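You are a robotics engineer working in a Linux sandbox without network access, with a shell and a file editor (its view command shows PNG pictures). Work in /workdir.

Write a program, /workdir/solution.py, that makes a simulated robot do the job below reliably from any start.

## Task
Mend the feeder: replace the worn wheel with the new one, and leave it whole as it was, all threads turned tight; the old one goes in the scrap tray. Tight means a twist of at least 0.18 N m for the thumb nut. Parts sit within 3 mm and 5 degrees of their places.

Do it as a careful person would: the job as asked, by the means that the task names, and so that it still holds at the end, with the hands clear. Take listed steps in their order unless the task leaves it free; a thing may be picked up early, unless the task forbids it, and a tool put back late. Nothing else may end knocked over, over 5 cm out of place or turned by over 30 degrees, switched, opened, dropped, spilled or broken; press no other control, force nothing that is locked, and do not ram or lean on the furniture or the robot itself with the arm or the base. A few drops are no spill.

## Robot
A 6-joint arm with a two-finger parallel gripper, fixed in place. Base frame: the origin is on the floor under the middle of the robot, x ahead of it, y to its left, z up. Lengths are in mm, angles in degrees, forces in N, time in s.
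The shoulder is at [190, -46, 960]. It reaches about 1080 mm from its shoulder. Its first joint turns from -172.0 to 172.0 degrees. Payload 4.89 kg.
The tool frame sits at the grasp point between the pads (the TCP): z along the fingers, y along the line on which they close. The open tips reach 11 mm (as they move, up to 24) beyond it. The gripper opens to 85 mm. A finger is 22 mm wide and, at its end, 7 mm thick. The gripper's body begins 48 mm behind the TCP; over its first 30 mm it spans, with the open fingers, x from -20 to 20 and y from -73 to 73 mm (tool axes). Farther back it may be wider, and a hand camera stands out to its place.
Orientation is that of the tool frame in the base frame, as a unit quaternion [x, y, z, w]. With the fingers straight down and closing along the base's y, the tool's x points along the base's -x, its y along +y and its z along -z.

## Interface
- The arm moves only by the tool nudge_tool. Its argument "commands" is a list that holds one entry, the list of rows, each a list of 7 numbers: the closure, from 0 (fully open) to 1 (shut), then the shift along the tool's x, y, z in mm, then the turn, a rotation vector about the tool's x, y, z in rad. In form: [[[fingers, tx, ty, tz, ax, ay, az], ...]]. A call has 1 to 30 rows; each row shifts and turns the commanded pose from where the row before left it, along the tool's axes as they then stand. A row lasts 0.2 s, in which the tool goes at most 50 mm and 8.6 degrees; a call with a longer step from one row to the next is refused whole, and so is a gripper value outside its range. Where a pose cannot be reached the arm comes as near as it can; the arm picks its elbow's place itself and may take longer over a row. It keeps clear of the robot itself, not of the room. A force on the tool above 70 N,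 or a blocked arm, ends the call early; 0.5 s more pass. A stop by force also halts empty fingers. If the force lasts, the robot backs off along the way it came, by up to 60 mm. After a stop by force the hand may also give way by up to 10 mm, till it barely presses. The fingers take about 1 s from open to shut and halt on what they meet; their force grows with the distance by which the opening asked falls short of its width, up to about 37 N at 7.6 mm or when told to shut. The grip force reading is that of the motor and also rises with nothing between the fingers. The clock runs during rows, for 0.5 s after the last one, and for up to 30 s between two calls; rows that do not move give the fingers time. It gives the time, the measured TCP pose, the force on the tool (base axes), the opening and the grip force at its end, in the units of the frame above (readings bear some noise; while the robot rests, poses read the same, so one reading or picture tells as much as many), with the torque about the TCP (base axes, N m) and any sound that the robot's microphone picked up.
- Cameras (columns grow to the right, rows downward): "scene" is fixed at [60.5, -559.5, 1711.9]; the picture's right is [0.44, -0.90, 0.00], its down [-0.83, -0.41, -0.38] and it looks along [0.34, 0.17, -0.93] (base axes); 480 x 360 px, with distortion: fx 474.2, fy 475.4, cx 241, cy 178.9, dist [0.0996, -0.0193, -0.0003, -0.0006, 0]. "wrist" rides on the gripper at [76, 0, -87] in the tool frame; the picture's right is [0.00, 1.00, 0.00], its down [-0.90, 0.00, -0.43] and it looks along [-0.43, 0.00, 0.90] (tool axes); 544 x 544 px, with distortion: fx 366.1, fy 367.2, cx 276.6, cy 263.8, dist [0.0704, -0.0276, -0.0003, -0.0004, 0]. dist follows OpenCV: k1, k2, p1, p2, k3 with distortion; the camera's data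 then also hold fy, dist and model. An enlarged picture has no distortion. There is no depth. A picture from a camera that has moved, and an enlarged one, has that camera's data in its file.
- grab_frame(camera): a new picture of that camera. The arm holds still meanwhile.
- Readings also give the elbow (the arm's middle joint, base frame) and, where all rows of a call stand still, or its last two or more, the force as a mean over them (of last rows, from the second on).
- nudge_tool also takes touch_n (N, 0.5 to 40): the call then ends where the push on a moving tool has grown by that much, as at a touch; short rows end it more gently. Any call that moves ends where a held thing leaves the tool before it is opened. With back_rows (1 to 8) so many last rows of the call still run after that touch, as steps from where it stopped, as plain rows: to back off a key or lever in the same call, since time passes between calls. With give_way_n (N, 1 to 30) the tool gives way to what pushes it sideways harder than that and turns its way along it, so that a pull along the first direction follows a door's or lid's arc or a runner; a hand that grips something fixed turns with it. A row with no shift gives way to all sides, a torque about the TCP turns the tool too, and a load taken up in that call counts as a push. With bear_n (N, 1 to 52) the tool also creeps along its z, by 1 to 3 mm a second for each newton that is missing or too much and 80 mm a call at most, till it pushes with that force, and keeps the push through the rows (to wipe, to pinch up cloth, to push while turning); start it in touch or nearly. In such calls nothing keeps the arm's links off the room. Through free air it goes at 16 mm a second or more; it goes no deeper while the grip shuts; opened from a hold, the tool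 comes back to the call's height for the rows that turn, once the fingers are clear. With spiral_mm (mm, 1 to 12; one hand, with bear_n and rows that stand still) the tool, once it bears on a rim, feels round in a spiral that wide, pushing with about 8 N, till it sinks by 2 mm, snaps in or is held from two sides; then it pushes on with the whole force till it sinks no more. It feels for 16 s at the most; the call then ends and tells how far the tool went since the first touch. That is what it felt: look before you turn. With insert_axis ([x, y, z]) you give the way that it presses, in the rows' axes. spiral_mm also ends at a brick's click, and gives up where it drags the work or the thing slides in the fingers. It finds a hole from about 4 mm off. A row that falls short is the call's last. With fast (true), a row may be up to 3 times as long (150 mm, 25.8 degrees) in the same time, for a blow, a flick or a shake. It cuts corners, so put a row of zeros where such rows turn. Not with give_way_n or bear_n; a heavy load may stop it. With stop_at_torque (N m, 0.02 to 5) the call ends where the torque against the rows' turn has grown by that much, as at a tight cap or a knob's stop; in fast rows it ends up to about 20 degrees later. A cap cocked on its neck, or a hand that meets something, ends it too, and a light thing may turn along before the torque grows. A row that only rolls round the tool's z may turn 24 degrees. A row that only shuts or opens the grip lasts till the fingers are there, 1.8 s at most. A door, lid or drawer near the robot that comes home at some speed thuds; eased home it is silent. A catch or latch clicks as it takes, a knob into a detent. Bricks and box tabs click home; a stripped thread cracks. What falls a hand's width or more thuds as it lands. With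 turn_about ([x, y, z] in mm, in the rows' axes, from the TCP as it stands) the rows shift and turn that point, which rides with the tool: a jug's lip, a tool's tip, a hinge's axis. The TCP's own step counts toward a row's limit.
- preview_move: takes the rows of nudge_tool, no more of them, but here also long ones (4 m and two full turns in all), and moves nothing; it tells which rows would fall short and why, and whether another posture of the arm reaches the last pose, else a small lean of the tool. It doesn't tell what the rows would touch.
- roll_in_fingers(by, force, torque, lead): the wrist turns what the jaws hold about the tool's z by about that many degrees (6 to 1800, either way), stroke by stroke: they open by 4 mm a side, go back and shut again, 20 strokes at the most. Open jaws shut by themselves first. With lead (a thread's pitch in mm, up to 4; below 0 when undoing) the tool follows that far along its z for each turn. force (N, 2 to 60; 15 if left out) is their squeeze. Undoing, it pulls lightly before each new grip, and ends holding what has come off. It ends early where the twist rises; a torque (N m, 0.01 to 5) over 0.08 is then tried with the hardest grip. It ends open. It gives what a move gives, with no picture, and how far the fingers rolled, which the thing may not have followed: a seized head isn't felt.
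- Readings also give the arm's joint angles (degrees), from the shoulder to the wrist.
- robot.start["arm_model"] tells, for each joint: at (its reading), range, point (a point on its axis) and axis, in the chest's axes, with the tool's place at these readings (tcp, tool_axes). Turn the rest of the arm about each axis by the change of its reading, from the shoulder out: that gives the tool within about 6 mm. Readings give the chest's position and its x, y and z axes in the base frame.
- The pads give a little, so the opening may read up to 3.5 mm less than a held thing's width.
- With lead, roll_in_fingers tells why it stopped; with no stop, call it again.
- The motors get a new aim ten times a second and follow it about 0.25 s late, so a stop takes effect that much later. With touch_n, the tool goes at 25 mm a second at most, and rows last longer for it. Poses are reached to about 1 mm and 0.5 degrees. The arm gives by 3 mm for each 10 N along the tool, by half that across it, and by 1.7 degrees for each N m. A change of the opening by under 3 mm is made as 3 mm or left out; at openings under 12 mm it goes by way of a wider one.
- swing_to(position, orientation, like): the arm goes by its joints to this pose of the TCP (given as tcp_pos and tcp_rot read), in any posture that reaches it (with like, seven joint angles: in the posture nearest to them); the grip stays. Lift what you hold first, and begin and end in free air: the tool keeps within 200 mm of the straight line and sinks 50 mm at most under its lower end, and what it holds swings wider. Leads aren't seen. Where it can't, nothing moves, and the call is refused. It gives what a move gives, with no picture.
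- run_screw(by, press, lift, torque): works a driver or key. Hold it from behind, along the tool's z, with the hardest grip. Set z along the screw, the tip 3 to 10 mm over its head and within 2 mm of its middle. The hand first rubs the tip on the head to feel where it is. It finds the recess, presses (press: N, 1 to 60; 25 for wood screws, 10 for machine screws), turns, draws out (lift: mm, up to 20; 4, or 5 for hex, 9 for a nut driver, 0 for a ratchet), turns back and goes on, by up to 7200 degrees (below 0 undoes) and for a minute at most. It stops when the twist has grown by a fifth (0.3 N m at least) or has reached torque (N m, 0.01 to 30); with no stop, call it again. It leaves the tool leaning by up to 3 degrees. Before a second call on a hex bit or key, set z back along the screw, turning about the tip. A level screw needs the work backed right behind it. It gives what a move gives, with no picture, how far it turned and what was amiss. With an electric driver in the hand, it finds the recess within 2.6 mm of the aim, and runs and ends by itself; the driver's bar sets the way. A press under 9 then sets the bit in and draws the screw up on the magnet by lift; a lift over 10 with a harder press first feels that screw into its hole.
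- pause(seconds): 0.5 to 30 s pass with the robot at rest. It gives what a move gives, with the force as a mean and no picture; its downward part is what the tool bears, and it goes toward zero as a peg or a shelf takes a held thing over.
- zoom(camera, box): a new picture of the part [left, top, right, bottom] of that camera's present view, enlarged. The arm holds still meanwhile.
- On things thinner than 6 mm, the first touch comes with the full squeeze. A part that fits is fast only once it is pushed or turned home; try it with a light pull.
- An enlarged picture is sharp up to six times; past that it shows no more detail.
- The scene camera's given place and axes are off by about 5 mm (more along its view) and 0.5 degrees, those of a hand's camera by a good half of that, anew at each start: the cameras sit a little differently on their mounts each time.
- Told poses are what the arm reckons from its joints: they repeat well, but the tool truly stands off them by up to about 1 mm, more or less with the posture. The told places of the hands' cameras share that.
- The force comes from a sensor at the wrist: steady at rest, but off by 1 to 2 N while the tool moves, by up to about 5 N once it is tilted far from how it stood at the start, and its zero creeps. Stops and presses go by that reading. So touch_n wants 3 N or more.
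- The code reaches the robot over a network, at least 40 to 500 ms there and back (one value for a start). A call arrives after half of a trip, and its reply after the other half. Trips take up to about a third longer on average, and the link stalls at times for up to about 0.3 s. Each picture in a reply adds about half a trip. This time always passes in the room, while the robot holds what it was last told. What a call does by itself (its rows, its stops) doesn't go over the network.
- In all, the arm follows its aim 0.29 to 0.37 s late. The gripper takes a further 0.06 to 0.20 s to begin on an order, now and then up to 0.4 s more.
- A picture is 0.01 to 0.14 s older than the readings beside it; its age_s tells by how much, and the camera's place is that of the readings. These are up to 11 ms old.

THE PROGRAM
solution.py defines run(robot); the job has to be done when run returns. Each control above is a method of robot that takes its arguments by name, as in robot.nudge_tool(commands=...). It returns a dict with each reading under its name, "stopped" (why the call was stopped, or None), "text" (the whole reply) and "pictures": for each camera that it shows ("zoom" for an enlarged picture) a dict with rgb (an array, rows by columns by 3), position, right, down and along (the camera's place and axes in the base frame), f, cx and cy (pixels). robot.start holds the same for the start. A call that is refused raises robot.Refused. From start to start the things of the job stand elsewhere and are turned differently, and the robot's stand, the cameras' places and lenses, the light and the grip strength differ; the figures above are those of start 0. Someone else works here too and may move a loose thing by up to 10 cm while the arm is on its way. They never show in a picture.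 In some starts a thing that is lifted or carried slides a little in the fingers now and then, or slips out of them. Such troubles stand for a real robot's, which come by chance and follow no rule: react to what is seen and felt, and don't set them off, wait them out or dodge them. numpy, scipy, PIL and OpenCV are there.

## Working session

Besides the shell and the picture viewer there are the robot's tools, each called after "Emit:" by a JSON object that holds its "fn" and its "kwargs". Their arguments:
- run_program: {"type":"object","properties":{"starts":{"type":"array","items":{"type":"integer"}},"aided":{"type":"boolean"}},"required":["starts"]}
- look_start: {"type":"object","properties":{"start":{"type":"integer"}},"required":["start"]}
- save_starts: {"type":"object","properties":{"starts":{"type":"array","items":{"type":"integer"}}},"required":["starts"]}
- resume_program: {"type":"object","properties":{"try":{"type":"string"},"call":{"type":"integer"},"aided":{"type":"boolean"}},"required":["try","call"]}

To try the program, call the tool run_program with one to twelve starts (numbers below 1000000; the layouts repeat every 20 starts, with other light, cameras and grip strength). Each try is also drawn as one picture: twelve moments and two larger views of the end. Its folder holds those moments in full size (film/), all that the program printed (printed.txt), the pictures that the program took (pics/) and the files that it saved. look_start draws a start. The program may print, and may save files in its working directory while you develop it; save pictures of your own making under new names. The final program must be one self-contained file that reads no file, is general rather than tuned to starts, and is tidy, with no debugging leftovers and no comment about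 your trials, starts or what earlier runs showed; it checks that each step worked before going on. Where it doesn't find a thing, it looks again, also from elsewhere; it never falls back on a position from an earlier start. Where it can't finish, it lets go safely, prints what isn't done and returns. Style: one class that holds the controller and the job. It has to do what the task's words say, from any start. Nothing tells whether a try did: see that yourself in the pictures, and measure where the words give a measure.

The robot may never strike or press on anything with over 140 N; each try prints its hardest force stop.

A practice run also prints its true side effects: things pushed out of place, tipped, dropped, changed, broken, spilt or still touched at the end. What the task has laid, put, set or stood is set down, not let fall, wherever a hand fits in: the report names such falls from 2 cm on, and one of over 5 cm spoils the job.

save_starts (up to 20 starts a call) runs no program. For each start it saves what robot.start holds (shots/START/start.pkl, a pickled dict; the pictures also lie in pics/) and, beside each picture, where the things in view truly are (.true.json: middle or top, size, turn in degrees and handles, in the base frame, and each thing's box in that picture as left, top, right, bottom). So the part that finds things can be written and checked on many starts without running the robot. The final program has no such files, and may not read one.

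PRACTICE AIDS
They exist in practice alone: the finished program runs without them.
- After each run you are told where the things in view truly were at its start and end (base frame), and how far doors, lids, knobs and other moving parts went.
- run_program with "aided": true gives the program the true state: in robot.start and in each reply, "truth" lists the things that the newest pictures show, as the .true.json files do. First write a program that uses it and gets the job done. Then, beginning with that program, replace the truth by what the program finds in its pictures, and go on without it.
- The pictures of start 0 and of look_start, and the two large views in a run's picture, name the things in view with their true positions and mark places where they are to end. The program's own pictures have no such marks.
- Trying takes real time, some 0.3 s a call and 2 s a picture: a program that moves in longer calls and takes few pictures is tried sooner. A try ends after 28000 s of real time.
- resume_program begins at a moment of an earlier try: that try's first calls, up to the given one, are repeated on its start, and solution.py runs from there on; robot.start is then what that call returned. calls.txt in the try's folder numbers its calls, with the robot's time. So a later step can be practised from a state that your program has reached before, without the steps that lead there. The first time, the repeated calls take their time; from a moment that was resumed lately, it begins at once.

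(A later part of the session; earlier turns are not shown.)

View /workdir/m.png

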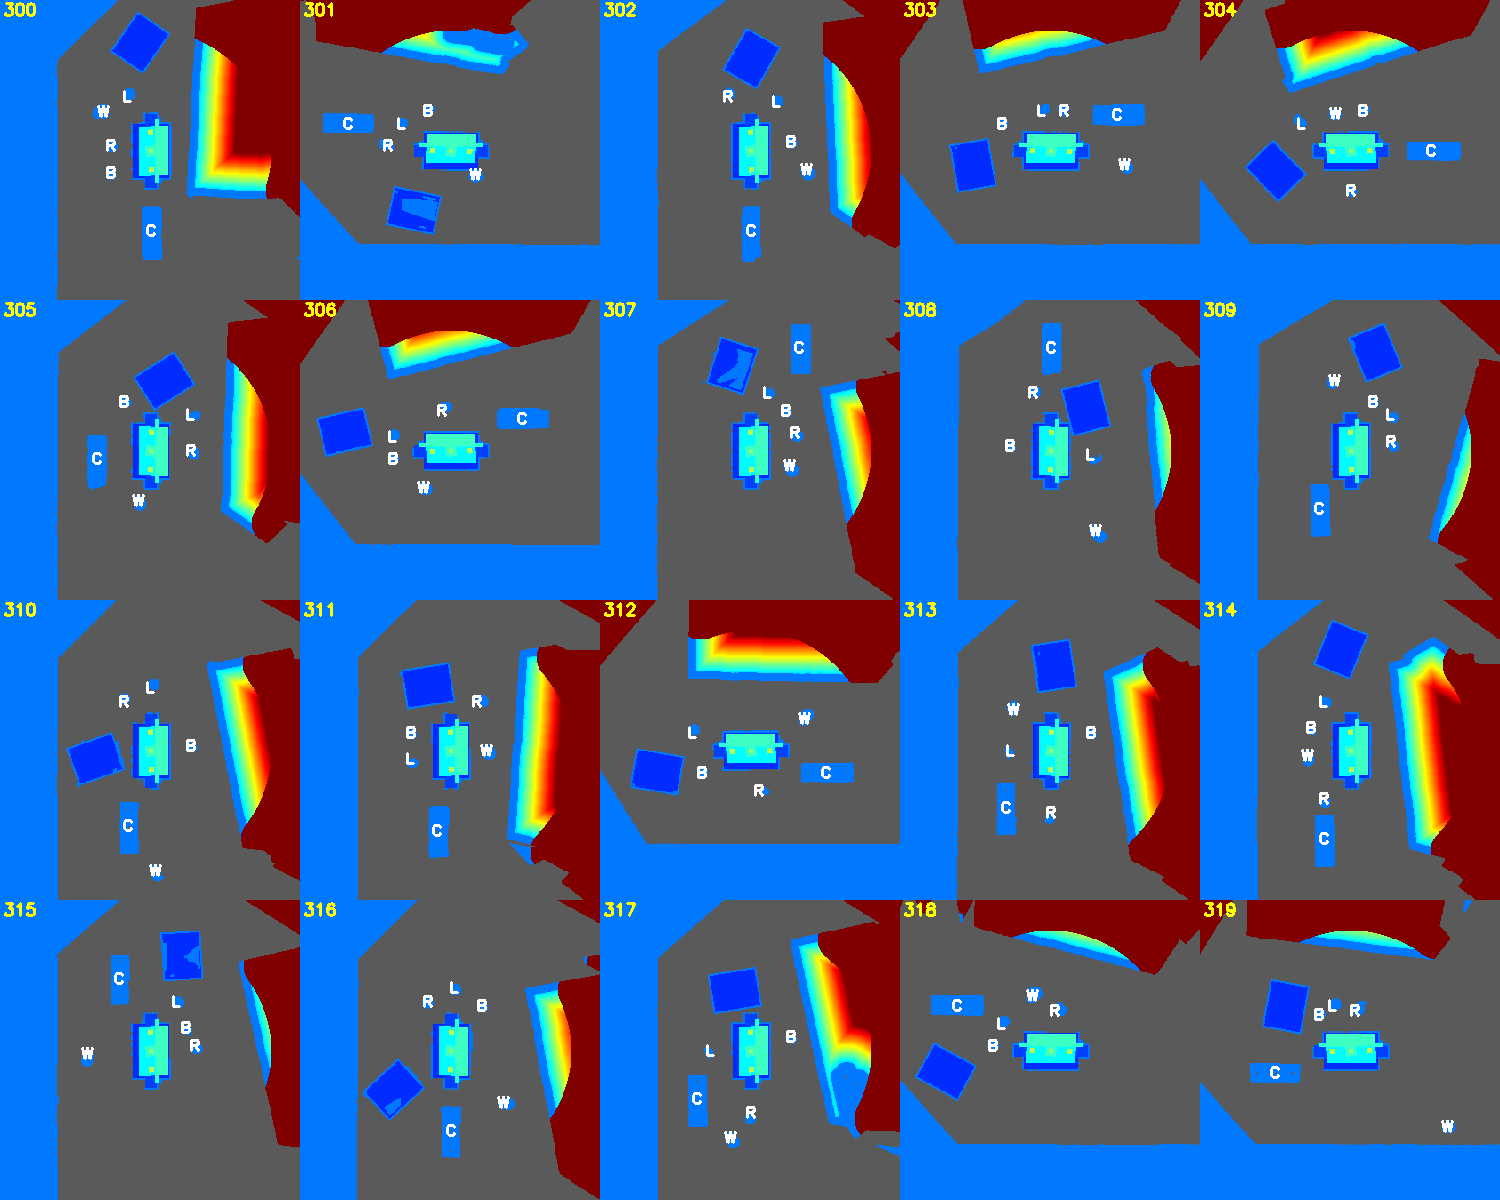

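```bash
cd /workdir && ls && cat build.sh && wc -l src/*.py && cat src/40_bench.py
```

```text
build.sh
chk.py
col.py
d_drop.py
d_full.py
d_nut.py
d_survey.py
d_toss.py
dev_tail.py
e1.py
e2.py
e3.py
e4.py
ed.py
lg.py
lib.py
lz.py
m.png
m2.png
m3.png
mont.py
off.py
pics
runs
shots
solution.py
solution_026.py
src
src_018
src_019
src_021
src_023
src_025
src_027
start0
t1.py
t10.py
t11.py
t12.py
t13.py
t14.py
t15.py
t16.py
t17.py
t18.py
t19.pkl
t19.py
t2.py
t20.py
t21.py
t22.py
t23.py
t24.py
t25.out
t25.pkl
t25.py
t26.py
t27.py
t28.py
t29.pkl
t29.py
t29_old.pkl
t3.py
t30.py
t31.py
t32.py
t33.py
t34.py
t35.py
t36.py
t37.py
t38.py
t39.py
t4.py
t40.py
t41.py
t42.py
t43.py
t44.pkl
t44.py
t45.py
t46.py
t47.pkl
t47.py
t48.py
t49.py
t5.py
t6.py
t7.py
t8.py
t9.py
tab.py
zooms.pkl
zooms2.pkl
#!/bin/bash
# build.sh TAIL : development build;  build.sh : final build
cd /workdir
if [ -z "$1" ]; then cat src/*.py > solution.py; else cat src/*.py dev_tail.py "$1" > solution.py; fi
python3 -c "import ast;ast.parse(open('solution.py').read())"
  102 src/00_head.py
  180 src/10_motion.py
  325 src/20_vision.py
  152 src/30_feeder.py
  398 src/40_bench.py
  395 src/50_handling.py
  112 src/60_job.py
 1664 total
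    # ------------------------------------------------------------------ the bench

    @staticmethod
    def seat_box(part):
        middle = part.side * STUD_OFFSET
        return ((middle - part.length / 2.0, middle + part.length / 2.0), (-part.width / 2.0, part.width / 2.0),
                part.seat + part.height)

    def feeder_boxes(self):
        return FEEDER_BOXES + [self.seat_box(part) for part in self.fitted]

    def over_box(self, points, thing, box, margin=0.0):
        """Whether points lie over one of the boxes of the feeder or the tray."""
        local = ((points - thing.centre) @ self.spin(thing.yaw))[..., :2]
        lows, highs = np.transpose(box[:2])
        return np.all((local >= lows - margin) & (local <= highs + margin), -1)

    def covered_by(self, view, thing, boxes):
        """The pixels of a view that boxes of the feeder or the tray cover, with a margin."""
        foot, wider = np.r_[thing.centre[:2], self.bench], np.array([-3.0, 3.0])
        solids = [self.box(along + wider, across + wider, (0.0, height + 3.0)) for along, across, height in boxes]
        return self.silhouette(view, [foot + solid @ self.spin(thing.yaw).T for solid in solids])

    def start_map(self):
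        """Learns the bench's colour around the feeder and begins the map."""
        view = self.overlook(self.feeder.centre)
        plan = self.plan_view(view, self.stud(0), MAP_REACH, MAP_CELL)
        distance = np.linalg.norm(plan.points - self.stud(0), axis=2)
        red, blue = self.tints(cv2.blur(plan.rgb, (3, 3))[plan.seen & (distance > 90.0) & (distance < 160.0)])
        bluer = blue - red > np.percentile(blue - red, 30)
        self.bench_tints = np.median(red[bluer]), np.median(blue[bluer])
        self.map = Record(points=plan.points, ground=np.full(distance.shape, UNKNOWN), heights={}, inland=None)
        self.chart(view)

    def bench_mask(self, view):
        """The pixels that show bare bench, which is bluer than all else but the cover."""
        red, blue = self.tints(cv2.GaussianBlur(view.rgb, (0, 0), 1.2))
        return ((blue - red > self.bench_tints[1] - self.bench_tints[0] - 0.14) & (blue > self.bench_tints[1] - 0.35)
                & ~ndimage.binary_dilation(self.colour_mask(view.rgb, "blue"), iterations=2))

    def chart(self, view, leave_out=()):
        """Enters a view into the map. Solids that are left out count as bare bench."""
        bare = self.bench_mask(view) | (self.silhouette(view, leave_out) > 0)
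        red = ndimage.binary_dilation(self.colour_mask(view.rgb, "red"), iterations=2)
        self.tray = self.tray_in(view) or self.tray
        if self.tray:
            bare |= red & (self.covered_by(view, self.tray, [TRAY_FLOOR, *TRAY_WALLS]) > 0)
        low = red | self.colour_mask(view.rgb, "blue")
        hidden = self.covered_by(view, self.feeder, self.feeder_boxes()) | (1 - view.clear)
        pixels = self.project(view, self.map.points)
        seen = self.in_picture(view, pixels) & (self.sample(hidden, pixels) == 0)
        seen &= np.linalg.norm(self.map.points - view.place, axis=2) < 1.6 * (view.place[2] - self.bench)
        bare, low = (self.sample(mask.astype(np.float32), pixels) > 0.5 for mask in (bare, low))
        self.map.ground[seen] = np.where(bare, FREE, np.where(low, LOW, UNKNOWN))[seen]
        self.map.heights = {}

    def strike_off(self, spot, radius):
        """Marks a spot as taken, until it is seen again."""
        self.map.ground[np.linalg.norm((self.map.points - spot)[..., :2], axis=2) < radius] = LOW
        self.map.heights = {}

    def box_heights(self, thing, boxes):
        return np.max([box[2] * self.over_box(self.map.points, thing, box) for box in boxes], 0)

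    def heights(self, margin=0):
        """How high things may stand within margin of each cell of the map. Behind the feeder, a large
        unknown thing is taken to rise from its edge as steeply as the leaflet does, and far from the feeder
        to be tall throughout; before the feeder, such an area is the floor beyond the bench."""
        if not self.map.heights:
            feeder = self.box_heights(self.feeder, self.feeder_boxes())
            tray = self.box_heights(self.tray, [TRAY_FLOOR, *TRAY_WALLS]) if self.tray else 0.0
            labels, _ = ndimage.label(self.map.ground != UNKNOWN)
            specks = (np.bincount(labels.ravel()) < 1500)[labels]
            unknown = ndimage.grey_opening(((self.map.ground == UNKNOWN) | specks) & (feeder == 0), 2)
            depth = ndimage.distance_transform_edt(unknown) * MAP_CELL
            away = self.map.points - self.stud(0)
            foreign = (depth > 24.0) & (np.linalg.norm(away, axis=2) > OWN_GROUND)
            foreign = ndimage.distance_transform_edt(~foreign) * MAP_CELL < 50.0
            others = np.where(foreign, TALLEST, 2.2 * depth + np.where(depth > 18.0, 10.0, -30.0))
            others = np.minimum(others, 4.0 * away @ self.heading(self.feeder.facing) + 100.0)
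            others = np.clip(others, TRAY.height, TALLEST) * (unknown | (self.map.ground == LOW))
            self.map.heights[0] = np.where(feeder > 0, feeder, np.maximum(others, tray))
            self.map.inland = ndimage.distance_transform_edt(depth < 60.0) * MAP_CELL
        if margin not in self.map.heights:
            self.map.heights[margin] = cv2.dilate(self.map.heights[0], self.disc(2.0 * margin / MAP_CELL))
        return self.map.heights[margin]

    def cells(self, points):
        """The rows and columns of the map's cells under points."""
        index = np.round((points - self.map.points[0, 0])[..., :2] / MAP_CELL).astype(int)
        return tuple(np.moveaxis(np.clip(index, 0, len(self.map.points) - 1), -1, 0)[::-1])

    def headroom(self, place, yaw, lean=0.0, opening=None, margin=6, floor=0.0):
        """By how much the hand and the wrist stay over what stands within margin of them, and over floor.
        With no opening given, the hand is taken as it is now, with its load."""
        if self.map is None:
            return np.inf

        def slab(length, width, z, x=0.0):
            return self.box(x + np.linspace(-length, length, int(length / 3.0) + 2),
                            np.linspace(-width, width, int(width / 3.0) + 2), [z])

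        loaded = self.held and opening is None
        opening = self.now["opening"] if opening is None else opening
        half, tip = opening / 2.0, self.tip_reach(opening)
        fingers = [(11.0, half + beyond, tip) for beyond in (-4.0, 0.0, 3.5, 7.0)]
        fingers += [(11.0, half + 12.0, tip - 24.0), (14.0, half + 21.0, tip - 35.0), (14.0, half + 31.0, tip - 44.0),
                    (20.0, half + 8.0, tip - 42.0)]
        hand = [self.box(np.linspace(-x, x, 7), (-y, y), [z]) for x, y, z in fingers]
        hand += [slab(14.0, 58.0, tip - 72.0), slab(20.0, 70.0, tip - 90.0), slab(36.0, 26.0, -66.0),
                 slab(22.0, 20.0, -76.0, x=78.0), slab(42.0, 42.0, -120.0), slab(45.0, 45.0, -180.0)]
        if loaded:
            underside = slab(self.held.length / 2.0, self.held.width / 2.0, -self.hold.rise)
            hand.append(self.hold.offset + underside @ self.attitude(0.0, self.hold.lean))
        turn, arm = self.attitude(yaw, lean), self.spin(self.bearing(place))
        wrist, link = -242.0 * turn[:, 2], np.cross(arm[:, 1], turn[:, 2])
        forearm = wrist + 100.0 * link / np.linalg.norm(link) - 65.0 * arm[:, 1]
        points = place + np.vstack([np.vstack(hand) @ turn.T, wrist + slab(55.0, 55.0, -80.0) @ arm.T,
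                                    forearm + slab(55.0, 120.0, -80.0) @ arm.T])
        return np.min(points[:, 2] - self.bench - np.maximum(self.heights(margin)[self.cells(points)], floor))

    def stances(self, point, offset, lean, yaws, opening):
        """The poses in reach that bring a point of the tool frame to a place, with how crowded the
        hand is in each."""
        found = []
        for yaw in yaws:
            yaw = self.unwound(point, yaw)
            place = point - self.attitude(yaw, lean) @ offset
            above = np.r_[place[:2], max(place[2], self.bench + CLEAR_HEIGHT)]
            if self.posture(place, yaw, lean) is not None and self.posture(above, yaw, lean) is not None:
                crowding = sum(weight * np.clip(-1.0 - self.headroom(place, yaw, lean, opening, margin), 0.0, 30.0)
                               for margin, weight in ((0, 4.0), (4, 1.0), (10, 0.3)))
                stance = Record(point=point, place=place, yaw=yaw, lean=lean, crowding=crowding)
                stance.crowding += sum(self.likeness(stance, failed) for failed in self.failed_stances)
                found.append(stance)
        return found

    @staticmethod
    def likeness(stance, other):
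        """How much a stance that has failed speaks against another."""
        turned = abs(stance.yaw - other.yaw)
        if np.linalg.norm(stance.point - other.point) > 5.0 or 20.0 < turned % 180.0 < 160.0:
            return 0.0
        return 50.0 if turned < 20.0 and np.linalg.norm(stance.place - other.place) < 3.0 else 12.0

    def free_spots(self, part):
        """Places on the bench with room for a part: near the feeder, and away from the bench's edges."""
        room = ndimage.distance_transform_edt(self.heights() == 0) * MAP_CELL - part.length / 2.0
        away = self.map.points - self.stud(0)
        stretch = np.linalg.norm(self.map.points[..., :2], axis=2) - np.linalg.norm(self.stud(0)[:2])
        score = np.minimum(room, 36.0) + 0.15 * np.minimum(self.map.inland, 220.0) - 0.25 * np.linalg.norm(away, axis=2)
        score -= 0.1 * np.maximum(stretch, 0.0) + 0.15 * np.maximum(-away @ self.heading(self.feeder.facing), 0.0)
        score, room, points = score[::5, ::5], room[::5, ::5], self.map.points[::5, ::5]
        return points[room > 15.0][np.argsort(-score[room > 15.0])]

    # ------------------------------------------------------------------ finding loose things

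    def viewpoints(self, last=None):
        """Points to look at, and from what height: where a thing was last, then all round the feeder."""
        if last:
            yield last.centre, CLOSE_HEIGHT
            yield last.centre, SURVEY_HEIGHT
        for behind, aside in ((-110.0, 0.0), (-40.0, 170.0), (70.0, 0.0), (-40.0, -170.0),
                              (90.0, -130.0), (90.0, 130.0), (0.0, 330.0), (-180.0, 200.0), (-180.0, -200.0)):
            yield self.stud(0) + self.spin(self.feeder.facing) @ [behind, aside, 0.0], SURVEY_HEIGHT

    def tray_in(self, view):
        """The tray, if a view shows all of it. Its near walls add to its patch, so it is placed by the far ones."""
        for patch in self.patches(view, self.colour_mask(view.rgb, "red"), self.bench + TRAY.height):
            excess = np.array([patch.length - TRAY.length, patch.width - TRAY.width, 0.0])
            if -5.0 < excess.min() and excess.max() < 16.0 and self.in_picture(view, patch.pixels).all():
                axes = self.spin(patch.yaw)
                patch.centre += axes @ (np.sign((patch.centre - view.place) @ axes) * excess / 2.0)
                return patch
        return None

    def find_tray(self):
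        if not any(self.tray_in(self.overlook(*viewpoint)) for viewpoint in self.viewpoints(self.tray)):
            raise RuntimeError("the scrap tray was not found")

    def in_tray(self, place):
        return self.tray is not None and self.over_box(place, self.tray, TRAY_FLOOR, -6.0)

    def ledges(self):
        """The level faces of the feeder that a part may come to rest on, the highest first."""
        return ([self.seat_box(COVER)] if COVER in self.fitted else []) + [DECK, BASE_PLATE]

    def resting_place(self, view, point, height):
        """Where a thing seen in the direction of a point is, if it is at a height over what bears it."""
        pixel = self.project(view, point)
        for ledge in self.ledges():
            place = self.meet(view, pixel, (self.bench + ledge[2] + height) * UP)
            if self.over_box(place, self.feeder, ledge):
                return place
        place = self.meet(view, pixel, (self.bench + TRAY_FLOOR[2] + height) * UP)
        return place if self.in_tray(place) else self.meet(view, pixel, (self.bench + height) * UP)

    def has_colour(self, view, points, colour):
        """Whether most of these points have a colour in a view, or are too bright to tell."""
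        rgb = np.median(self.sample(view.rgb, self.project(view, points[None]))[0], 0)
        red, blue = np.array(self.tints(rgb)) - self.bench_tints
        if blue - red > 0.4:
            return colour == "blue"
        if rgb.max() > 240.0:
            return colour != "blue"
        if blue > -0.5 and red < 0.55:
            return colour == "grey"
        return colour == ("brass" if red + 0.1 * blue < 0.28 else "brown")

    def faces_in(self, view, part, near, radius, least_share, least_score=0.35):
        """Fits of a part's top face in the directions within radius of a point, the best first. The face
        is taken to lie level unless a tilt fits clearly better. The nuts mirror what is near them, so
        their colour counts only where the fit is in doubt."""
        outline, starts, fits = self.outline(part), [], []
        if part is not COVER:
            starts = self.likely_places(view, [(outline, 0.0)], near, radius, least_score)[:8]
        for plate in self.blue_plates(view, near[2]) if part is COVER else []:
            if np.linalg.norm(plate.centre - near) < radius + 30.0:
                level = [(outline, plate.yaw + turn) for turn in range(-4, 5)]
                starts += self.likely_places(view, level, plate.centre, 10.0)[:1]
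                blocks = [self.fit_silhouette(view, plate, tilt)
                          for tilt in ((0.0, 0.0), (0.0, 35.0), (0.0, -35.0), (45.0, 0.0), (-45.0, 0.0))]
                starts += [(block.centre, outline, block.yaw, block.tilt) for block in blocks]
        for start in starts:
            level, free = self.fit_face(view, *start[:3], depth_slack=0.3), self.fit_face(view, *start, tilt_slack=2.0)
            fit = level if level.least_share > least_share and level.share > free.share - 0.12 else free
            face = fit.centre + 0.75 * outline.points[outline.group > 0] @ fit.turn[:, :2].T
            faces_up = fit.turn[2, 2] > (0.25 if part is COVER else 0.85) and abs(fit.turn[2, 1]) < 0.75
            if fit.least_share > least_share and faces_up:
                if (part in NUTS and fit.least_share > 0.7) or self.has_colour(view, face, part.colour):
                    fits.append(fit)
        return sorted(fits, key=lambda fit: -fit.share)

    def face_place(self, view, part, fit):
        """Where a fitted top face is, or None if it cannot be there. What a ring rests on tells its height
        better than its size in the picture does."""
        if part is COVER:
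            return fit.centre if 2.0 < fit.centre[2] - self.bench < 135.0 else None
        place = self.resting_place(view, fit.centre, part.height + part.face / 2.0 * np.linalg.norm(fit.turn[:2, 2]))
        above = fit.centre[2] - place[2]
        if abs(above) < 0.05 * np.linalg.norm(place - view.place):
            return place
        return fit.centre if 0.0 < above < 25.0 else None

    def upright_in(self, view, part, near, radius, least_share=0.5):
        """Finds of a part that stands within radius of a point, the best first. A find's centre is the middle
        of an upright part's top, else of its widest stretch; rise is that centre's height over the ground."""
        for fit in self.faces_in(view, part, near, radius, least_share, 0.6):
            centre = self.face_place(view, part, fit)
            if centre is not None:
                yield Record(pose=UPRIGHT, centre=centre, rise=part.height, yaw=fit.yaw, normal=fit.turn[:, 2])

    def inverted_in(self, view, nut, near, radius):
        rise = (nut.height - nut.collar) / 2.0
        for top, _, _ in self.likely_places(view, [(self.inverted_outline(view, nut, near), 0.0)], near, radius, 0.66):
            fit = self.fit_face(view, top, self.inverted_outline(view, nut, top), 0.0, depth_slack=0.3)
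            top = self.face_place(view, nut, fit)
            if fit.share > 0.6 and top is not None:
                yield Record(pose=INVERTED, centre=top + (rise - nut.height) * UP, rise=rise, yaw=0.0, normal=UP)

    def lying_in(self, view, part, near, radius, pitches=(0.0,)):
        """Finds of a ring on its side. A nut's knurling may show only faintly; then all its edges have to fit."""
        is_nut, pose, rise = part in NUTS, ASKEW if any(pitches) else LYING, part.face / 2.0
        near, knurled = self.resting_place(view, near, rise), is_nut and pose == LYING
        outlines = [(self.lying_outline(view, part, near, yaw, pitch, knurled), yaw)
                    for pitch in pitches for yaw in np.arange(0.0, 360.0, 6.0 if pose == LYING else 9.0)
                    if is_nut or yaw < 180.0]
        demands = [(0.45, 0.6), (0.37, 0.95)] if knurled else [(0.66 if is_nut or pose == LYING else 0.71, 0.6)]
        for least_score, least_share in demands:
            for centre, outline, yaw in self.likely_places(view, outlines, near, radius, least_score)[:4]:
                fit = self.fit_face(view, centre, self.lying_outline(view, part, centre, yaw, outline.pitch), yaw,
                                    depth_slack=0.01)
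                body = fit.centre + 0.5 * fit.outline.points @ fit.turn[:, :2].T
                if fit.share > least_share and (is_nut or self.has_colour(view, body, part.colour)):
                    yield Record(pose=pose, centre=fit.centre, rise=rise, yaw=fit.yaw, normal=UP)

    def on_edge_in(self, view, near, radius):
        """Finds of the cover on one of its long edges. Their centre is the middle of the other."""
        for plate in self.blue_plates(view, near[2]):
            if np.linalg.norm(plate.centre - near) < radius + 30.0 and self.in_picture(view, plate.pixels).all():
                block = min((self.fit_silhouette(view, plate, (roll, 0.0)) for roll in range(-90, 91, 30)),
                            key=lambda block: block.miss)
                along, across, out = Rotation.from_euler("xyz", [*block.tilt, block.yaw], degrees=True).as_matrix().T
                if block.miss < 0.8 and abs(across[2]) > 0.7:
                    top = block.centre + np.sign(across[2]) * COVER.width / 2.0 * across - COVER.height / 2.0 * out
                    normal = (UP - along[2] * along) / np.sqrt(1.0 - along[2] ** 2)
                    yield Record(pose=ON_EDGE, centre=top, rise=COVER.width, yaw=block.yaw, normal=normal)

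    def is_another(self, part, place):
        """Whether a place is taken by another part that looks much like this one."""
        alike = [other for other in (*NUTS, WORN_WHEEL, NEW_WHEEL)
                 if other is not part and abs(other.width - part.width) < 3.0]
        taken = [self.stud(other.side) if other in self.fitted else self.last_seen[other.name].centre
                 for other in alike if other in self.fitted or other.name in self.last_seen]
        return any(np.linalg.norm((other - place)[:2]) < 8.0 for other in taken)

    def poses_in(self, view, part, near, radius, least_share=0.5):
        """Finds of a part in any of the poses in which it rests on level ground."""
        return chain(self.inverted_in(view, part, near, radius) if part in NUTS else [],
                     self.upright_in(view, part, near, radius, least_share),
                     self.on_edge_in(view, near, radius) if part is COVER else self.lying_in(view, part, near, radius))

    def inspect(self, part, near, radius, maybe_askew):
        """Looks closely for a part near a point. Many round things look like a ring that rests askew, so
        that pose is tried last, and only on request."""
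        view = self.look_closely(near, radius + 0.7 * part.length)
        resting = self.resting_place(view, near, part.height)
        starts = [near] if part is COVER or abs(resting[2] - near[2]) < 4.0 else [resting, near]
        finds = [self.poses_in(view, part, start, radius) for start in starts]
        if maybe_askew and part is not COVER:
            finds.append(self.lying_in(view, part, near, radius, (-65.0, -35.0, 35.0, 65.0)))
        return next((found for found in chain(*finds) if not self.is_another(part, found.centre)), None)

    def specks(self, view):
        """The middles of the small things that a view shows on the bench and in the tray."""
        known = self.bench_mask(view) | self.colour_mask(view.rgb, "red") | self.colour_mask(view.rgb, "blue")
        things = (~known).astype(np.uint8)
        scale = view.focal[0] / (view.place[2] - self.bench)

        def wider_than(width):
            return cv2.morphologyEx(things, cv2.MORPH_OPEN, self.disc(width * scale))

        things &= 1 - cv2.dilate(wider_than(44.0), np.ones((3, 3)))
        things &= 1 - self.covered_by(view, self.feeder, self.feeder_boxes())
        return [patch.centre for patch in self.patches(view, wider_than(6.0) > 0, self.bench + 10.0)
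                if 11.0 < patch.length < 60.0]

    def sightings(self, view, part):
        """Places in a view where a part's top may be: those that look like it, then other small things."""
        last = self.last_seen[part.name].centre if part.name in self.last_seen else self.stud(0)
        below = np.r_[view.tcp[:2], self.bench + part.height]
        fits = self.faces_in(view, part, below, view.place[2] - self.bench, 0.4)
        likely = [place for place in (self.face_place(view, part, fit) for fit in fits) if place is not None]
        taken = [seen.centre for name, seen in self.last_seen.items() if name != part.name]
        if part is COVER:
            likely, specks = likely[:1], [plate.centre for plate in self.blue_plates(view, below[2])]
        else:
            specks = self.specks(view)
        others = [self.resting_place(view, speck, part.height) for speck in specks
                  if all(np.linalg.norm((speck - place)[:2]) > 14.0 for place in taken + likely)]
        return [place for places in (likely, others)
                for place in sorted(places, key=lambda place: np.linalg.norm((place - last)[:2]))
                if not self.is_another(part, place) and np.linalg.norm(place - self.stud(0)) < SEARCH_REACH
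                and (self.heights()[self.cells(place)] < 60.0 or self.over_box(place, self.feeder, DECK, 20.0))]

    def sightings_on_feeder(self, part):
        """Places on the feeder where a part may have come to rest."""
        self.overlook(self.stud(0) + 60.0 * self.heading(self.feeder.facing), CLOSE_HEIGHT + 30.0)
        places = []
        for ledge in self.ledges():
            near = self.stud(0, ledge[2] + part.height)
            view = self.look_closely(near, 85.0)
            places += [found.centre for found in self.poses_in(view, part, near, 75.0, 0.4)][:3]
        return [place for place in places if not self.is_another(part, place)]

    def all_sightings(self, part):
        for count, (point, height) in enumerate(self.viewpoints(self.last_seen.get(part.name))):
            yield from self.sightings(self.overlook(point, height), part)[:4]
            if count == 1:
                yield from self.sightings_on_feeder(part)[:4]

    def solid_around(self, part, found):
        """A convex solid that holds a found part, with a margin."""
        outline, on_edge = self.outline(part), found.pose not in (UPRIGHT, INVERTED)
        rim = (outline.points + (6.0 if on_edge else 3.0) * outline.normals) @ self.spin(found.yaw)[:, :2].T
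        foot = found.centre - found.rise * UP + rim - (rim @ found.normal)[:, None] * found.normal
        return np.vstack([foot, foot + (part.width if on_edge else part.height) * UP])

    def find(self, part):
        """Finds a loose part, and leaves the hand over it. A place that showed nothing is looked at again
        from other sides, and so is a part that the fingers have missed."""
        in_vain = []
        for place in self.all_sightings(part):
            looks = sum(np.linalg.norm((place - other)[:2]) < 10.0 for other in in_vain)
            if looks > 2:
                continue
            height = max(CLOSE_HEIGHT, place[2] - self.bench + 100.0 + 0.5 * part.length)
            view = self.overlook(place, height, (0.0, -110.0, 110.0)[(looks + self.missed_grips) % 3])
            found = self.inspect(part, place, 18.0, maybe_askew=looks > 0)
            if found:
                if part is COVER and part.name in self.last_seen:
                    found.yaw += 180.0 * round((self.last_seen[part.name].yaw - found.yaw) / 180.0)
                self.last_seen[part.name], found.view = found, view
                return found
            in_vain.append(place)
        raise RuntimeError(f"the {part.name} was not found")

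    def on_its_seat(self, part, rise=0.0):
        """Looks, from two sides if need be, whether a part sits in the feeder that far over its seat."""
        top = self.stud(part.side, part.seat + part.height + rise)
        for turn in (0.0, -40.0):
            self.travel(np.r_[top[:2], max(top[2] + 70.0, self.bench + CLEAR_HEIGHT)], self.feeder.facing + turn)
            view = self.look_closely(top, 6.0 + 0.7 * part.length)
            if any(np.linalg.norm(fit.centre - top) < 2.0 and fit.turn[2, 2] > np.cos(np.radians(4.0))
                   for fit in self.faces_in(view, part, top, 6.0, 0.15 if part is COVER else 0.3)):
                return True
        return False
```

```bash
cd /workdir && cat src/00_head.py src/10_motion.py src/60_job.py
```

```text
"""Replace the worn drive wheel of the filament feeder and put the feeder together again.

Lengths are in mm, angles in degrees, forces in N and torques in N m. Places are in the robot's
base frame unless a comment says otherwise.
"""
from itertools import chain
from types import SimpleNamespace as Record

import cv2
import numpy as np
from scipy import ndimage
from scipy.optimize import least_squares
from scipy.spatial.transform import Rotation

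UP = np.array([0.0, 0.0, 1.0])

# The feeder. Heights count from the bench top, whose own height is measured by touch.
USUAL_BENCH_HEIGHT = 740.0
STUD_OFFSET = 42.0
STUD_TOP = 111.0
SHAFT_TOP = 102.0
THREAD_PITCH = 1.0
THREAD_LENGTH = 6.3
TIGHT = 0.18
DRAW_UP = 0.3

# The feeder without its parts, as boxes: the span along it, the span from front to back, the height.
BASE_PLATE = ((-61.0, 61.0), (-41.0, 41.0), 4.0)
DECK = ((-56.0, 56.0), (-27.0, 39.0), 61.0)
FEEDER_BOXES = [BASE_PLATE, DECK, ((-83.0, 83.0), (-13.0, 13.0), 9.0), ((-71.0, 71.0), (9.0, 19.0), 73.0),
                ((-56.0, 56.0), (12.0, 39.0), 78.0), ((-5.0, 5.0), (-5.0, 5.0), SHAFT_TOP),
                ((-48.0, -36.0), (-6.0, 6.0), STUD_TOP), ((36.0, 48.0), (-6.0, 6.0), STUD_TOP)]

# The parts. width: what the fingers take; face, bore: the widths of the top face and of its hole;
# rounding: how ill-defined that face's outer edge is; collar: the height of a narrower foot; side, seat:
# the stud (-1, 1) or shaft (0) that the part sits on, and the height of its underside there; grip: how
# far over its top the TCP stands; play: by how much the fingers open beyond its width in the feeder.
NUTS = [Record(name=name, colour="grey", length=26.0, width=26.0, height=15.0, face=24.4, bore=6.7, rounding=0.15,
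               collar=5.0, side=side, seat=99.0, grip=12.0, play=10.0)
        for name, side in (("left thumb nut", -1), ("right thumb nut", 1))]
NUT = NUTS[0]
COLLAR_WIDTH = 14.0
COVER = Record(name="cover", colour="blue", length=112.0, width=40.0, height=8.0, face=None, bore=9.6, stud_bore=7.7,
               rounding=0.3, collar=0.0, side=0, seat=91.0, grip=16.0, play=12.0)
BUSH = Record(name="spacer bush", colour="grey", length=18.0, width=18.0, height=13.0, face=18.0, bore=8.7,
              rounding=0.0, collar=0.0, side=0, seat=77.0, grip=14.0, play=10.0)
WORN_WHEEL, NEW_WHEEL = (Record(name=name, colour=colour, length=24.0, width=24.0, height=16.0, face=24.0, bore=8.7,
                                rounding=0.0, collar=0.0, side=0, seat=61.0, grip=14.5, play=6.0)
                         for name, colour in (("worn wheel", "brown"), ("new wheel", "brass")))
UPRIGHT, LYING, INVERTED, ASKEW, ON_EDGE = "upright", "on its side", "upside down", "askew", "on its edge"

# The scrap tray, and its floor and walls as boxes.
TRAY = Record(name="scrap tray", length=110.0, width=90.0, height=25.0)
TRAY_FLOOR = ((-55.0, 55.0), (-45.0, 45.0), 4.0)
TRAY_WALLS = [(along, across, TRAY.height)
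              for along, across in (((-55.0, -51.0), (-45.0, 45.0)), ((51.0, 55.0), (-45.0, 45.0)),
                                    ((-55.0, 55.0), (-45.0, -41.0)), ((-55.0, 55.0), (41.0, 45.0)))]

# The hand.
FULL_OPENING = 85.0
TIP_REACH = 24.0
WRIST_RANGE = 165.0
ROLL_PER_ROW = 23.95
STROKE_ROWS = 13
SURVEY_HEIGHT = 340.0
CLEAR_HEIGHT = 165.0
CLOSE_HEIGHT = 190.0
TURNING_LEAN = 35.0
TURNED_LEAN = -54.0

# The map of the bench around the feeder.
MAP_REACH = 540.0
SEARCH_REACH = 440.0
OWN_GROUND = 320.0
MAP_CELL = 2.0
TALLEST = 280.0
UNKNOWN, FREE, LOW = range(3)


class FeederRepair:
    """The controller of the arm and the job. A step that may be tried again raises
    InterruptedError; one that cannot be finished raises RuntimeError."""

    def __init__(self, robot):
        self.robot = robot
        self.now = robot.start
        self.aim = self.hand_turn()
        self.closure = 0.0
        self.mount_error = np.zeros(6)
        self.bench = USUAL_BENCH_HEIGHT
        self.bench_tints = None
        self.feeder = None
        self.tray = None
        self.map = None
        self.held = None
        self.hold = None
        self.fitted = [*NUTS, COVER, BUSH, WORN_WHEEL]
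        self.turns_undone = {nut.name: 0.0 for nut in NUTS}
        self.last_seen = {}
        self.failed_stances = []
        self.missed_grips = 0

    # ------------------------------------------------------------------ the arm's geometry

    @staticmethod
    def heading(yaw):
        return np.array([np.cos(np.radians(yaw)), np.sin(np.radians(yaw)), 0.0])

    @staticmethod
    def spin(yaw):
        return Rotation.from_euler("z", yaw, degrees=True).as_matrix()

    @classmethod
    def attitude(cls, yaw, lean=0.0):
        """The tool's axes with the fingers down and the camera looking along yaw. A lean swings
        the finger tips away from the camera's side."""
        tipped = Rotation.from_euler("y", 180.0 - lean, degrees=True).as_matrix()
        return cls.spin(yaw) @ tipped

    def hand_place(self):
        return np.array(self.now["tcp_pos"], float)

    def hand_turn(self):
        return Rotation.from_quat(self.now["tcp_rot"]).as_matrix()

    def hand_angles(self):
        """The commanded yaw, counted on through full turns as the wrist is wound, and lean."""
        joints = self.now["joint angles"]
        wound = joints[0] - joints[6]
        yaw = np.degrees(np.arctan2(-self.aim[0, 1], self.aim[1, 1]))
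        lean = np.degrees(np.arctan2(self.aim[:, 2] @ self.heading(yaw), -self.aim[2, 2]))
        return wound + (yaw - wound + 180.0) % 360.0 - 180.0, lean

    def bearing(self, place):
        """The direction of a place from the arm's first joint."""
        pivot = self.robot.start["arm_model"]["point"][0]
        return np.degrees(np.arctan2(place[1] - pivot[1], place[0] - pivot[0]))

    def forward(self, joints):
        """The joints' points and axes, and the tool's place and axes, at these joint angles."""
        model = self.robot.start["arm_model"]
        turn = np.array(self.robot.start["chest axes"], float).T
        shift = np.array(self.robot.start["chest position"], float)
        changes = np.radians(joints - np.array(model["at"]))
        steps = Rotation.from_rotvec(np.array(model["axis"]) * changes[:, None]).as_matrix()
        points, axes = [], []
        for point, axis, step in zip(np.array(model["point"]), np.array(model["axis"]), steps):
            points.append(shift + turn @ point)
            axes.append(turn @ axis)
            turn = turn @ step
            shift = points[-1] - turn @ point
        return np.array(points), np.array(axes), shift + turn @ model["tcp"], turn @ np.array(model["tool_axes"]).T

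    def posture(self, place, yaw, lean=0.0):
        """The joint angles for a tool pose, or None where the arm does not reach it with ease."""
        wanted = self.attitude(yaw, lean)
        base = self.bearing(place) - 12.0
        joints = np.array([base, 25.0, 0.0, 85.0, 110.0, 90.0, base - yaw])
        for _ in range(25):
            points, axes, tcp, turn = self.forward(joints)
            miss = np.r_[place - tcp, 300.0 * Rotation.from_matrix(wanted @ turn.T).as_rotvec()]
            if np.linalg.norm(miss) < 1.0:
                limits = np.array(self.robot.start["arm_model"]["range"])
                inside = np.all((joints >= limits[:, 0]) & (joints <= limits[:, 1]))
                easy = 18.0 < joints[3] < 145.0 and 20.0 < joints[5] < 160.0 and abs(joints[6]) < WRIST_RANGE
                return joints if inside and easy else None
            slopes = np.c_[np.cross(axes, tcp - points), 300.0 * axes].T
            change = np.degrees(slopes.T @ np.linalg.solve(slopes @ slopes.T + 100.0 * np.eye(6), miss))
            joints = joints + change * min(1.0, 25.0 / np.abs(change).max())
        return None

    def unwound(self, place, yaw):
        """The same yaw, by full turns as near as can be to the middle of the wrist's range."""
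        middle = self.bearing(place) - 12.0
        return middle + (yaw - middle + 180.0) % 360.0 - 180.0

    # ------------------------------------------------------------------ moving

    def send(self, rows, **options):
        """Runs rows and keeps track of the commanded axes. Tells whether all rows ran."""
        rows = [[self.closure] + [float(value) for value in row] for row in rows]
        self.now = self.robot.nudge_tool(commands=[rows], **options)
        stopped = self.now["stopped"]
        for row in rows:
            self.aim = self.aim @ Rotation.from_rotvec(row[4:]).as_matrix()
        drift = Rotation.from_matrix(self.aim.T @ self.hand_turn())
        fell_short = "out of reach" in self.now["text"]
        if stopped or fell_short or "bear_n" in options:
            self.aim = self.hand_turn()
        else:
            self.aim = self.aim @ Rotation.from_rotvec(0.25 * drift.as_rotvec()).as_matrix()
        if self.held and (self.now["opening"] < self.hold.width - 6.0 or "left the tool" in str(stopped)):
            part, self.held = self.held, None
            self.last_seen[part.name] = Record(centre=self.hand_place(), yaw=self.hand_angles()[0] + self.hold.flip)
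            raise InterruptedError(f"the {part.name} slipped out of the fingers")
        if stopped and not options:
            raise InterruptedError(f"the arm was stopped: {stopped}")
        if fell_short and not stopped and drift.magnitude() > np.radians(3.0):
            raise InterruptedError("the arm fell short of its aim")
        return not stopped

    def follow(self, poses, **options):
        """Goes through poses, one row each. Tells whether it got to the last."""
        place, turn, rows = self.hand_place(), self.aim, []
        for next_place, next_turn in poses:
            shift = np.round(turn.T @ (next_place - place), 1)
            twist = np.round(Rotation.from_matrix(turn.T @ next_turn).as_rotvec(), 3)
            place, turn = place + turn @ shift, turn @ Rotation.from_rotvec(twist).as_matrix()
            rows.append(np.r_[shift, twist])
        return all(self.send(rows[first:first + 30], **options) for first in range(0, len(rows), 30))

    def move(self, place, yaw=None, lean=None, step=35.0, **options):
        """Goes straight to a pose, by rows of at most step mm."""
        start, angles = self.hand_place(), np.array(self.hand_angles())
        change = np.array([0.0 if yaw is None else yaw - angles[0], 0.0 if lean is None else lean - angles[1]])
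        count = int(np.ceil(max(np.linalg.norm(place - start) / step, np.linalg.norm(change) / 7.5, 1.0)))
        shares = np.arange(1, count + 1) / count
        return self.follow([(start + s * (place - start), self.attitude(*(angles + s * change))) for s in shares],
                           **options)

    def move_to_height(self, height, step=25.0, **options):
        return self.move(np.r_[self.hand_place()[:2], height], step=step, **options)

    def travel(self, place, yaw, lean=0.0):
        """Goes to a pose. Where the direct way leads out of reach, the hand turns upright and nearer to the robot."""
        start, end = np.r_[self.hand_place(), self.hand_angles()], np.r_[place, yaw, lean]
        if self.map and any(self.posture(pose[:3], *pose[3:]) is None for pose in np.linspace(start, end, 7)[1:-1]):
            nearer = (start[:3] + place) / 2.0 - 70.0 * self.heading(self.bearing(start[:3] + place))
            for turn in (start[3], yaw):
                nearer[2] += max(0.0, 20.0 - self.headroom(nearer, turn, margin=10, floor=14.0))
                self.cross_to(nearer, turn, 0.0)
        self.cross_to(place, yaw, lean)

    def cross_to(self, place, yaw, lean):
        """Goes to a pose, over whatever stands in the way, and feels its way down where room is scarce.
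        A part is carried as low as the way allows, so that it does not fall far if it slips."""
        start, end = np.r_[self.hand_place(), self.hand_angles()], np.r_[place, yaw, lean]
        span = max(np.linalg.norm((end - start)[:2]), 2.0 * np.linalg.norm((end - start)[3:]))
        path = np.linspace(start, end, int(span / 6.0) + 2)
        along = np.linspace(0.0, span, len(path))
        lowest = np.array([pose[2] + 8.0 - self.headroom(pose[:3], *pose[3:], margin=10, floor=14.0) for pose in path])
        lowest = np.minimum(lowest, self.bench + SURVEY_HEIGHT)
        roomy = max(lowest[-1], end[2])
        if not self.held:
            lowest = np.maximum(lowest, np.maximum(path[:, 2], self.bench + CLEAR_HEIGHT))
            roomy = max(roomy, self.bench + CLEAR_HEIGHT)
        lowest[[0, -1]] = np.maximum(lowest, path[:, 2])[[0, -1]]
        path[:, 2] = np.max(lowest - 2.0 * np.abs(along[:, None] - along), 1)
        step = 16.0 if self.held else 40.0
        if path[0, 2] > start[2] + 2.0:
            self.move_to_height(path[0, 2], step=0.7 * step)
        legs = np.diff(path, axis=0)
        rows = np.cumsum(np.r_[0.0, np.maximum(np.linalg.norm(legs[:, :3], axis=1) / step,
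                                               np.linalg.norm(legs[:, 3:], axis=1) / 7.0)])
        stops = np.linspace(0.0, rows[-1], int(rows[-1]) + 2)[1:]
        poses = np.transpose([np.interp(stops, rows, column) for column in path.T])
        self.follow([(pose[:3], self.attitude(*pose[3:])) for pose in poses])
        if path[-1, 2] > roomy + 1.0:
            self.move(np.r_[place[:2], roomy], yaw, lean, step=0.7 * step)
        if roomy > end[2] + 1.0 and not self.move(place, yaw, lean, step=5.0, touch_n=6.0):
            raise InterruptedError("the hand met something on its way down")

    def centre_on(self, target, within, offset=np.zeros(3)):
        """Trims the pose until a point that rides with the tool stands over the target."""
        for _ in range(4):
            miss = (target - self.hand_place() - self.hand_turn() @ offset) * [1.0, 1.0, 0.0]
            if np.linalg.norm(miss) < within:
                return
            self.move(self.hand_place() + miss)

    def open_to(self, width):
        self.held = None
        self.closure = float(np.clip(1.0 - width / FULL_OPENING, 0.0, 1.0))
        self.send([np.zeros(6)])

    def roll(self, degrees, rows=1, **options):
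        """Turns the tool about its own axis, clockwise from above, by so much in each row."""
        return self.send([[0.0, 0.0, 0.0, 0.0, 0.0, round(np.radians(degrees), 3)]] * rows, **options)

    def rest(self, rows):
        self.send([np.zeros(6)] * rows)

    # ------------------------------------------------------------------ the job

    def attempt(self, step, *parts, tries=12):
        """Runs a step, again if something came in between."""
        for _ in range(tries):
            try:
                return step(*parts)
            except (InterruptedError, self.robot.Refused) as trouble:
                print(f"Trying again: {trouble}.")
                last = trouble
                self.draw_back()
        raise RuntimeError(last)

    def draw_back(self):
        """Unless the hand carries a part, opens it and lifts it out of whatever it was at."""
        try:
            if not self.held:
                self.open_to(max(self.now["opening"] + 5.0, 28.0))
                self.move_to_height(max(self.hand_place()[2], self.bench + CLEAR_HEIGHT), step=12.0)
        except InterruptedError as trouble:
            print(f"While drawing back: {trouble}.")

    def survey(self):
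        """Measures the feeder, maps the bench and makes sure that the tray and the new wheel are there."""
        self.map = None
        self.locate_feeder()
        self.measure_feeder()
        self.open_to(FULL_OPENING)
        self.start_map()
        for viewpoint in list(self.viewpoints())[:4]:
            self.overlook(*viewpoint)
        if self.tray is None:
            self.find_tray()
        self.find(NEW_WHEEL)

    def look_for_fall_back(self, part):
        """A part that left the fingers over the feeder may have dropped onto its seat."""
        if not self.held and part not in self.fitted and part.name in self.last_seen:
            if np.linalg.norm((self.last_seen[part.name].centre - self.stud(part.side))[:2]) < 25.0:
                self.set_fitted(part, self.on_its_seat(part, THREAD_LENGTH if part in NUTS else 0.0))

    def put_aside(self, part):
        self.look_for_fall_back(part)
        if not self.held and part not in self.fitted:
            found = self.stand_up(part)
            spine = np.linspace(-0.5, 0.5, 5)[:, None] * (part.length - part.width) * self.heading(found.yaw)
            if not self.heights(part.width / 2.0 + 12.0)[self.cells(found.centre + spine)].any():
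                self.overlook(found.centre, CLOSE_HEIGHT)
                return
        self.fetch(part)
        self.park()

    def scrap(self, part):
        self.look_for_fall_back(part)
        for _ in range(4):
            if not self.held:
                self.find_tray()
                if part not in self.fitted and self.in_tray(self.find(part).centre):
                    return
            self.fetch(part)
            spot = np.r_[self.tray.centre[:2], self.bench + TRAY_FLOOR[2]]
            stance = self.stance_over(spot)
            if stance is None:
                raise RuntimeError("the scrap tray is out of reach")
            self.travel(stance.place + 32.0 * UP, stance.yaw, stance.lean)
            plan = self.plan_view(self.look(), spot, 32.0, 1.0)
            if self.colour_mask(plan.rgb, "red")[plan.seen].mean() > 0.8:
                self.set_down(stance)
            else:
                self.find_tray()
        raise InterruptedError(f"the {part.name} did not get into the tray")

    def refit(self, part):
        self.look_for_fall_back(part)
        if part not in self.fitted:
            self.fetch(part)
            self.put_on(part)
        if part in NUTS:
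            print(f"The {part.name} is drawn up with {self.tighten(part):.2f} N m.")
        self.move_to_height(self.bench + CLEAR_HEIGHT, step=10.0)
        if not self.on_its_seat(part):
            self.set_fitted(part, part in NUTS)
            raise InterruptedError(f"the {part.name} does not sit on its seat")

    def mend(self):
        steps = [("look the work over", self.survey)]
        steps += [(f"take off the {part.name}", self.put_aside, part) for part in (*NUTS, COVER, BUSH)]
        steps += [("put the worn wheel in the scrap tray", self.scrap, WORN_WHEEL)]
        steps += [(f"fit the {part.name}", self.refit, part) for part in (NEW_WHEEL, BUSH, COVER, *NUTS)]
        try:
            while steps:
                self.attempt(*steps[0][1:])
                steps.pop(0)
            print("The feeder is mended.")
        except Exception as trouble:
            print(f"Giving up: {trouble}. Not done: {'; '.join(step[0] for step in steps)}.")
        self.leave()

    def leave(self):
        """Stands down what the hand still holds and lifts the hand clear."""
        try:
            if self.held:
                self.attempt(lambda: self.held and self.park(), tries=3)
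            self.draw_back()
            if self.feeder:
                self.overlook(self.stud(0) - 60.0 * self.heading(self.feeder.facing))
        except (RuntimeError, InterruptedError, self.robot.Refused) as trouble:
            print(f"The hand could not be cleared: {trouble}.")


def run(robot):
    FeederRepair(robot).mend()
```

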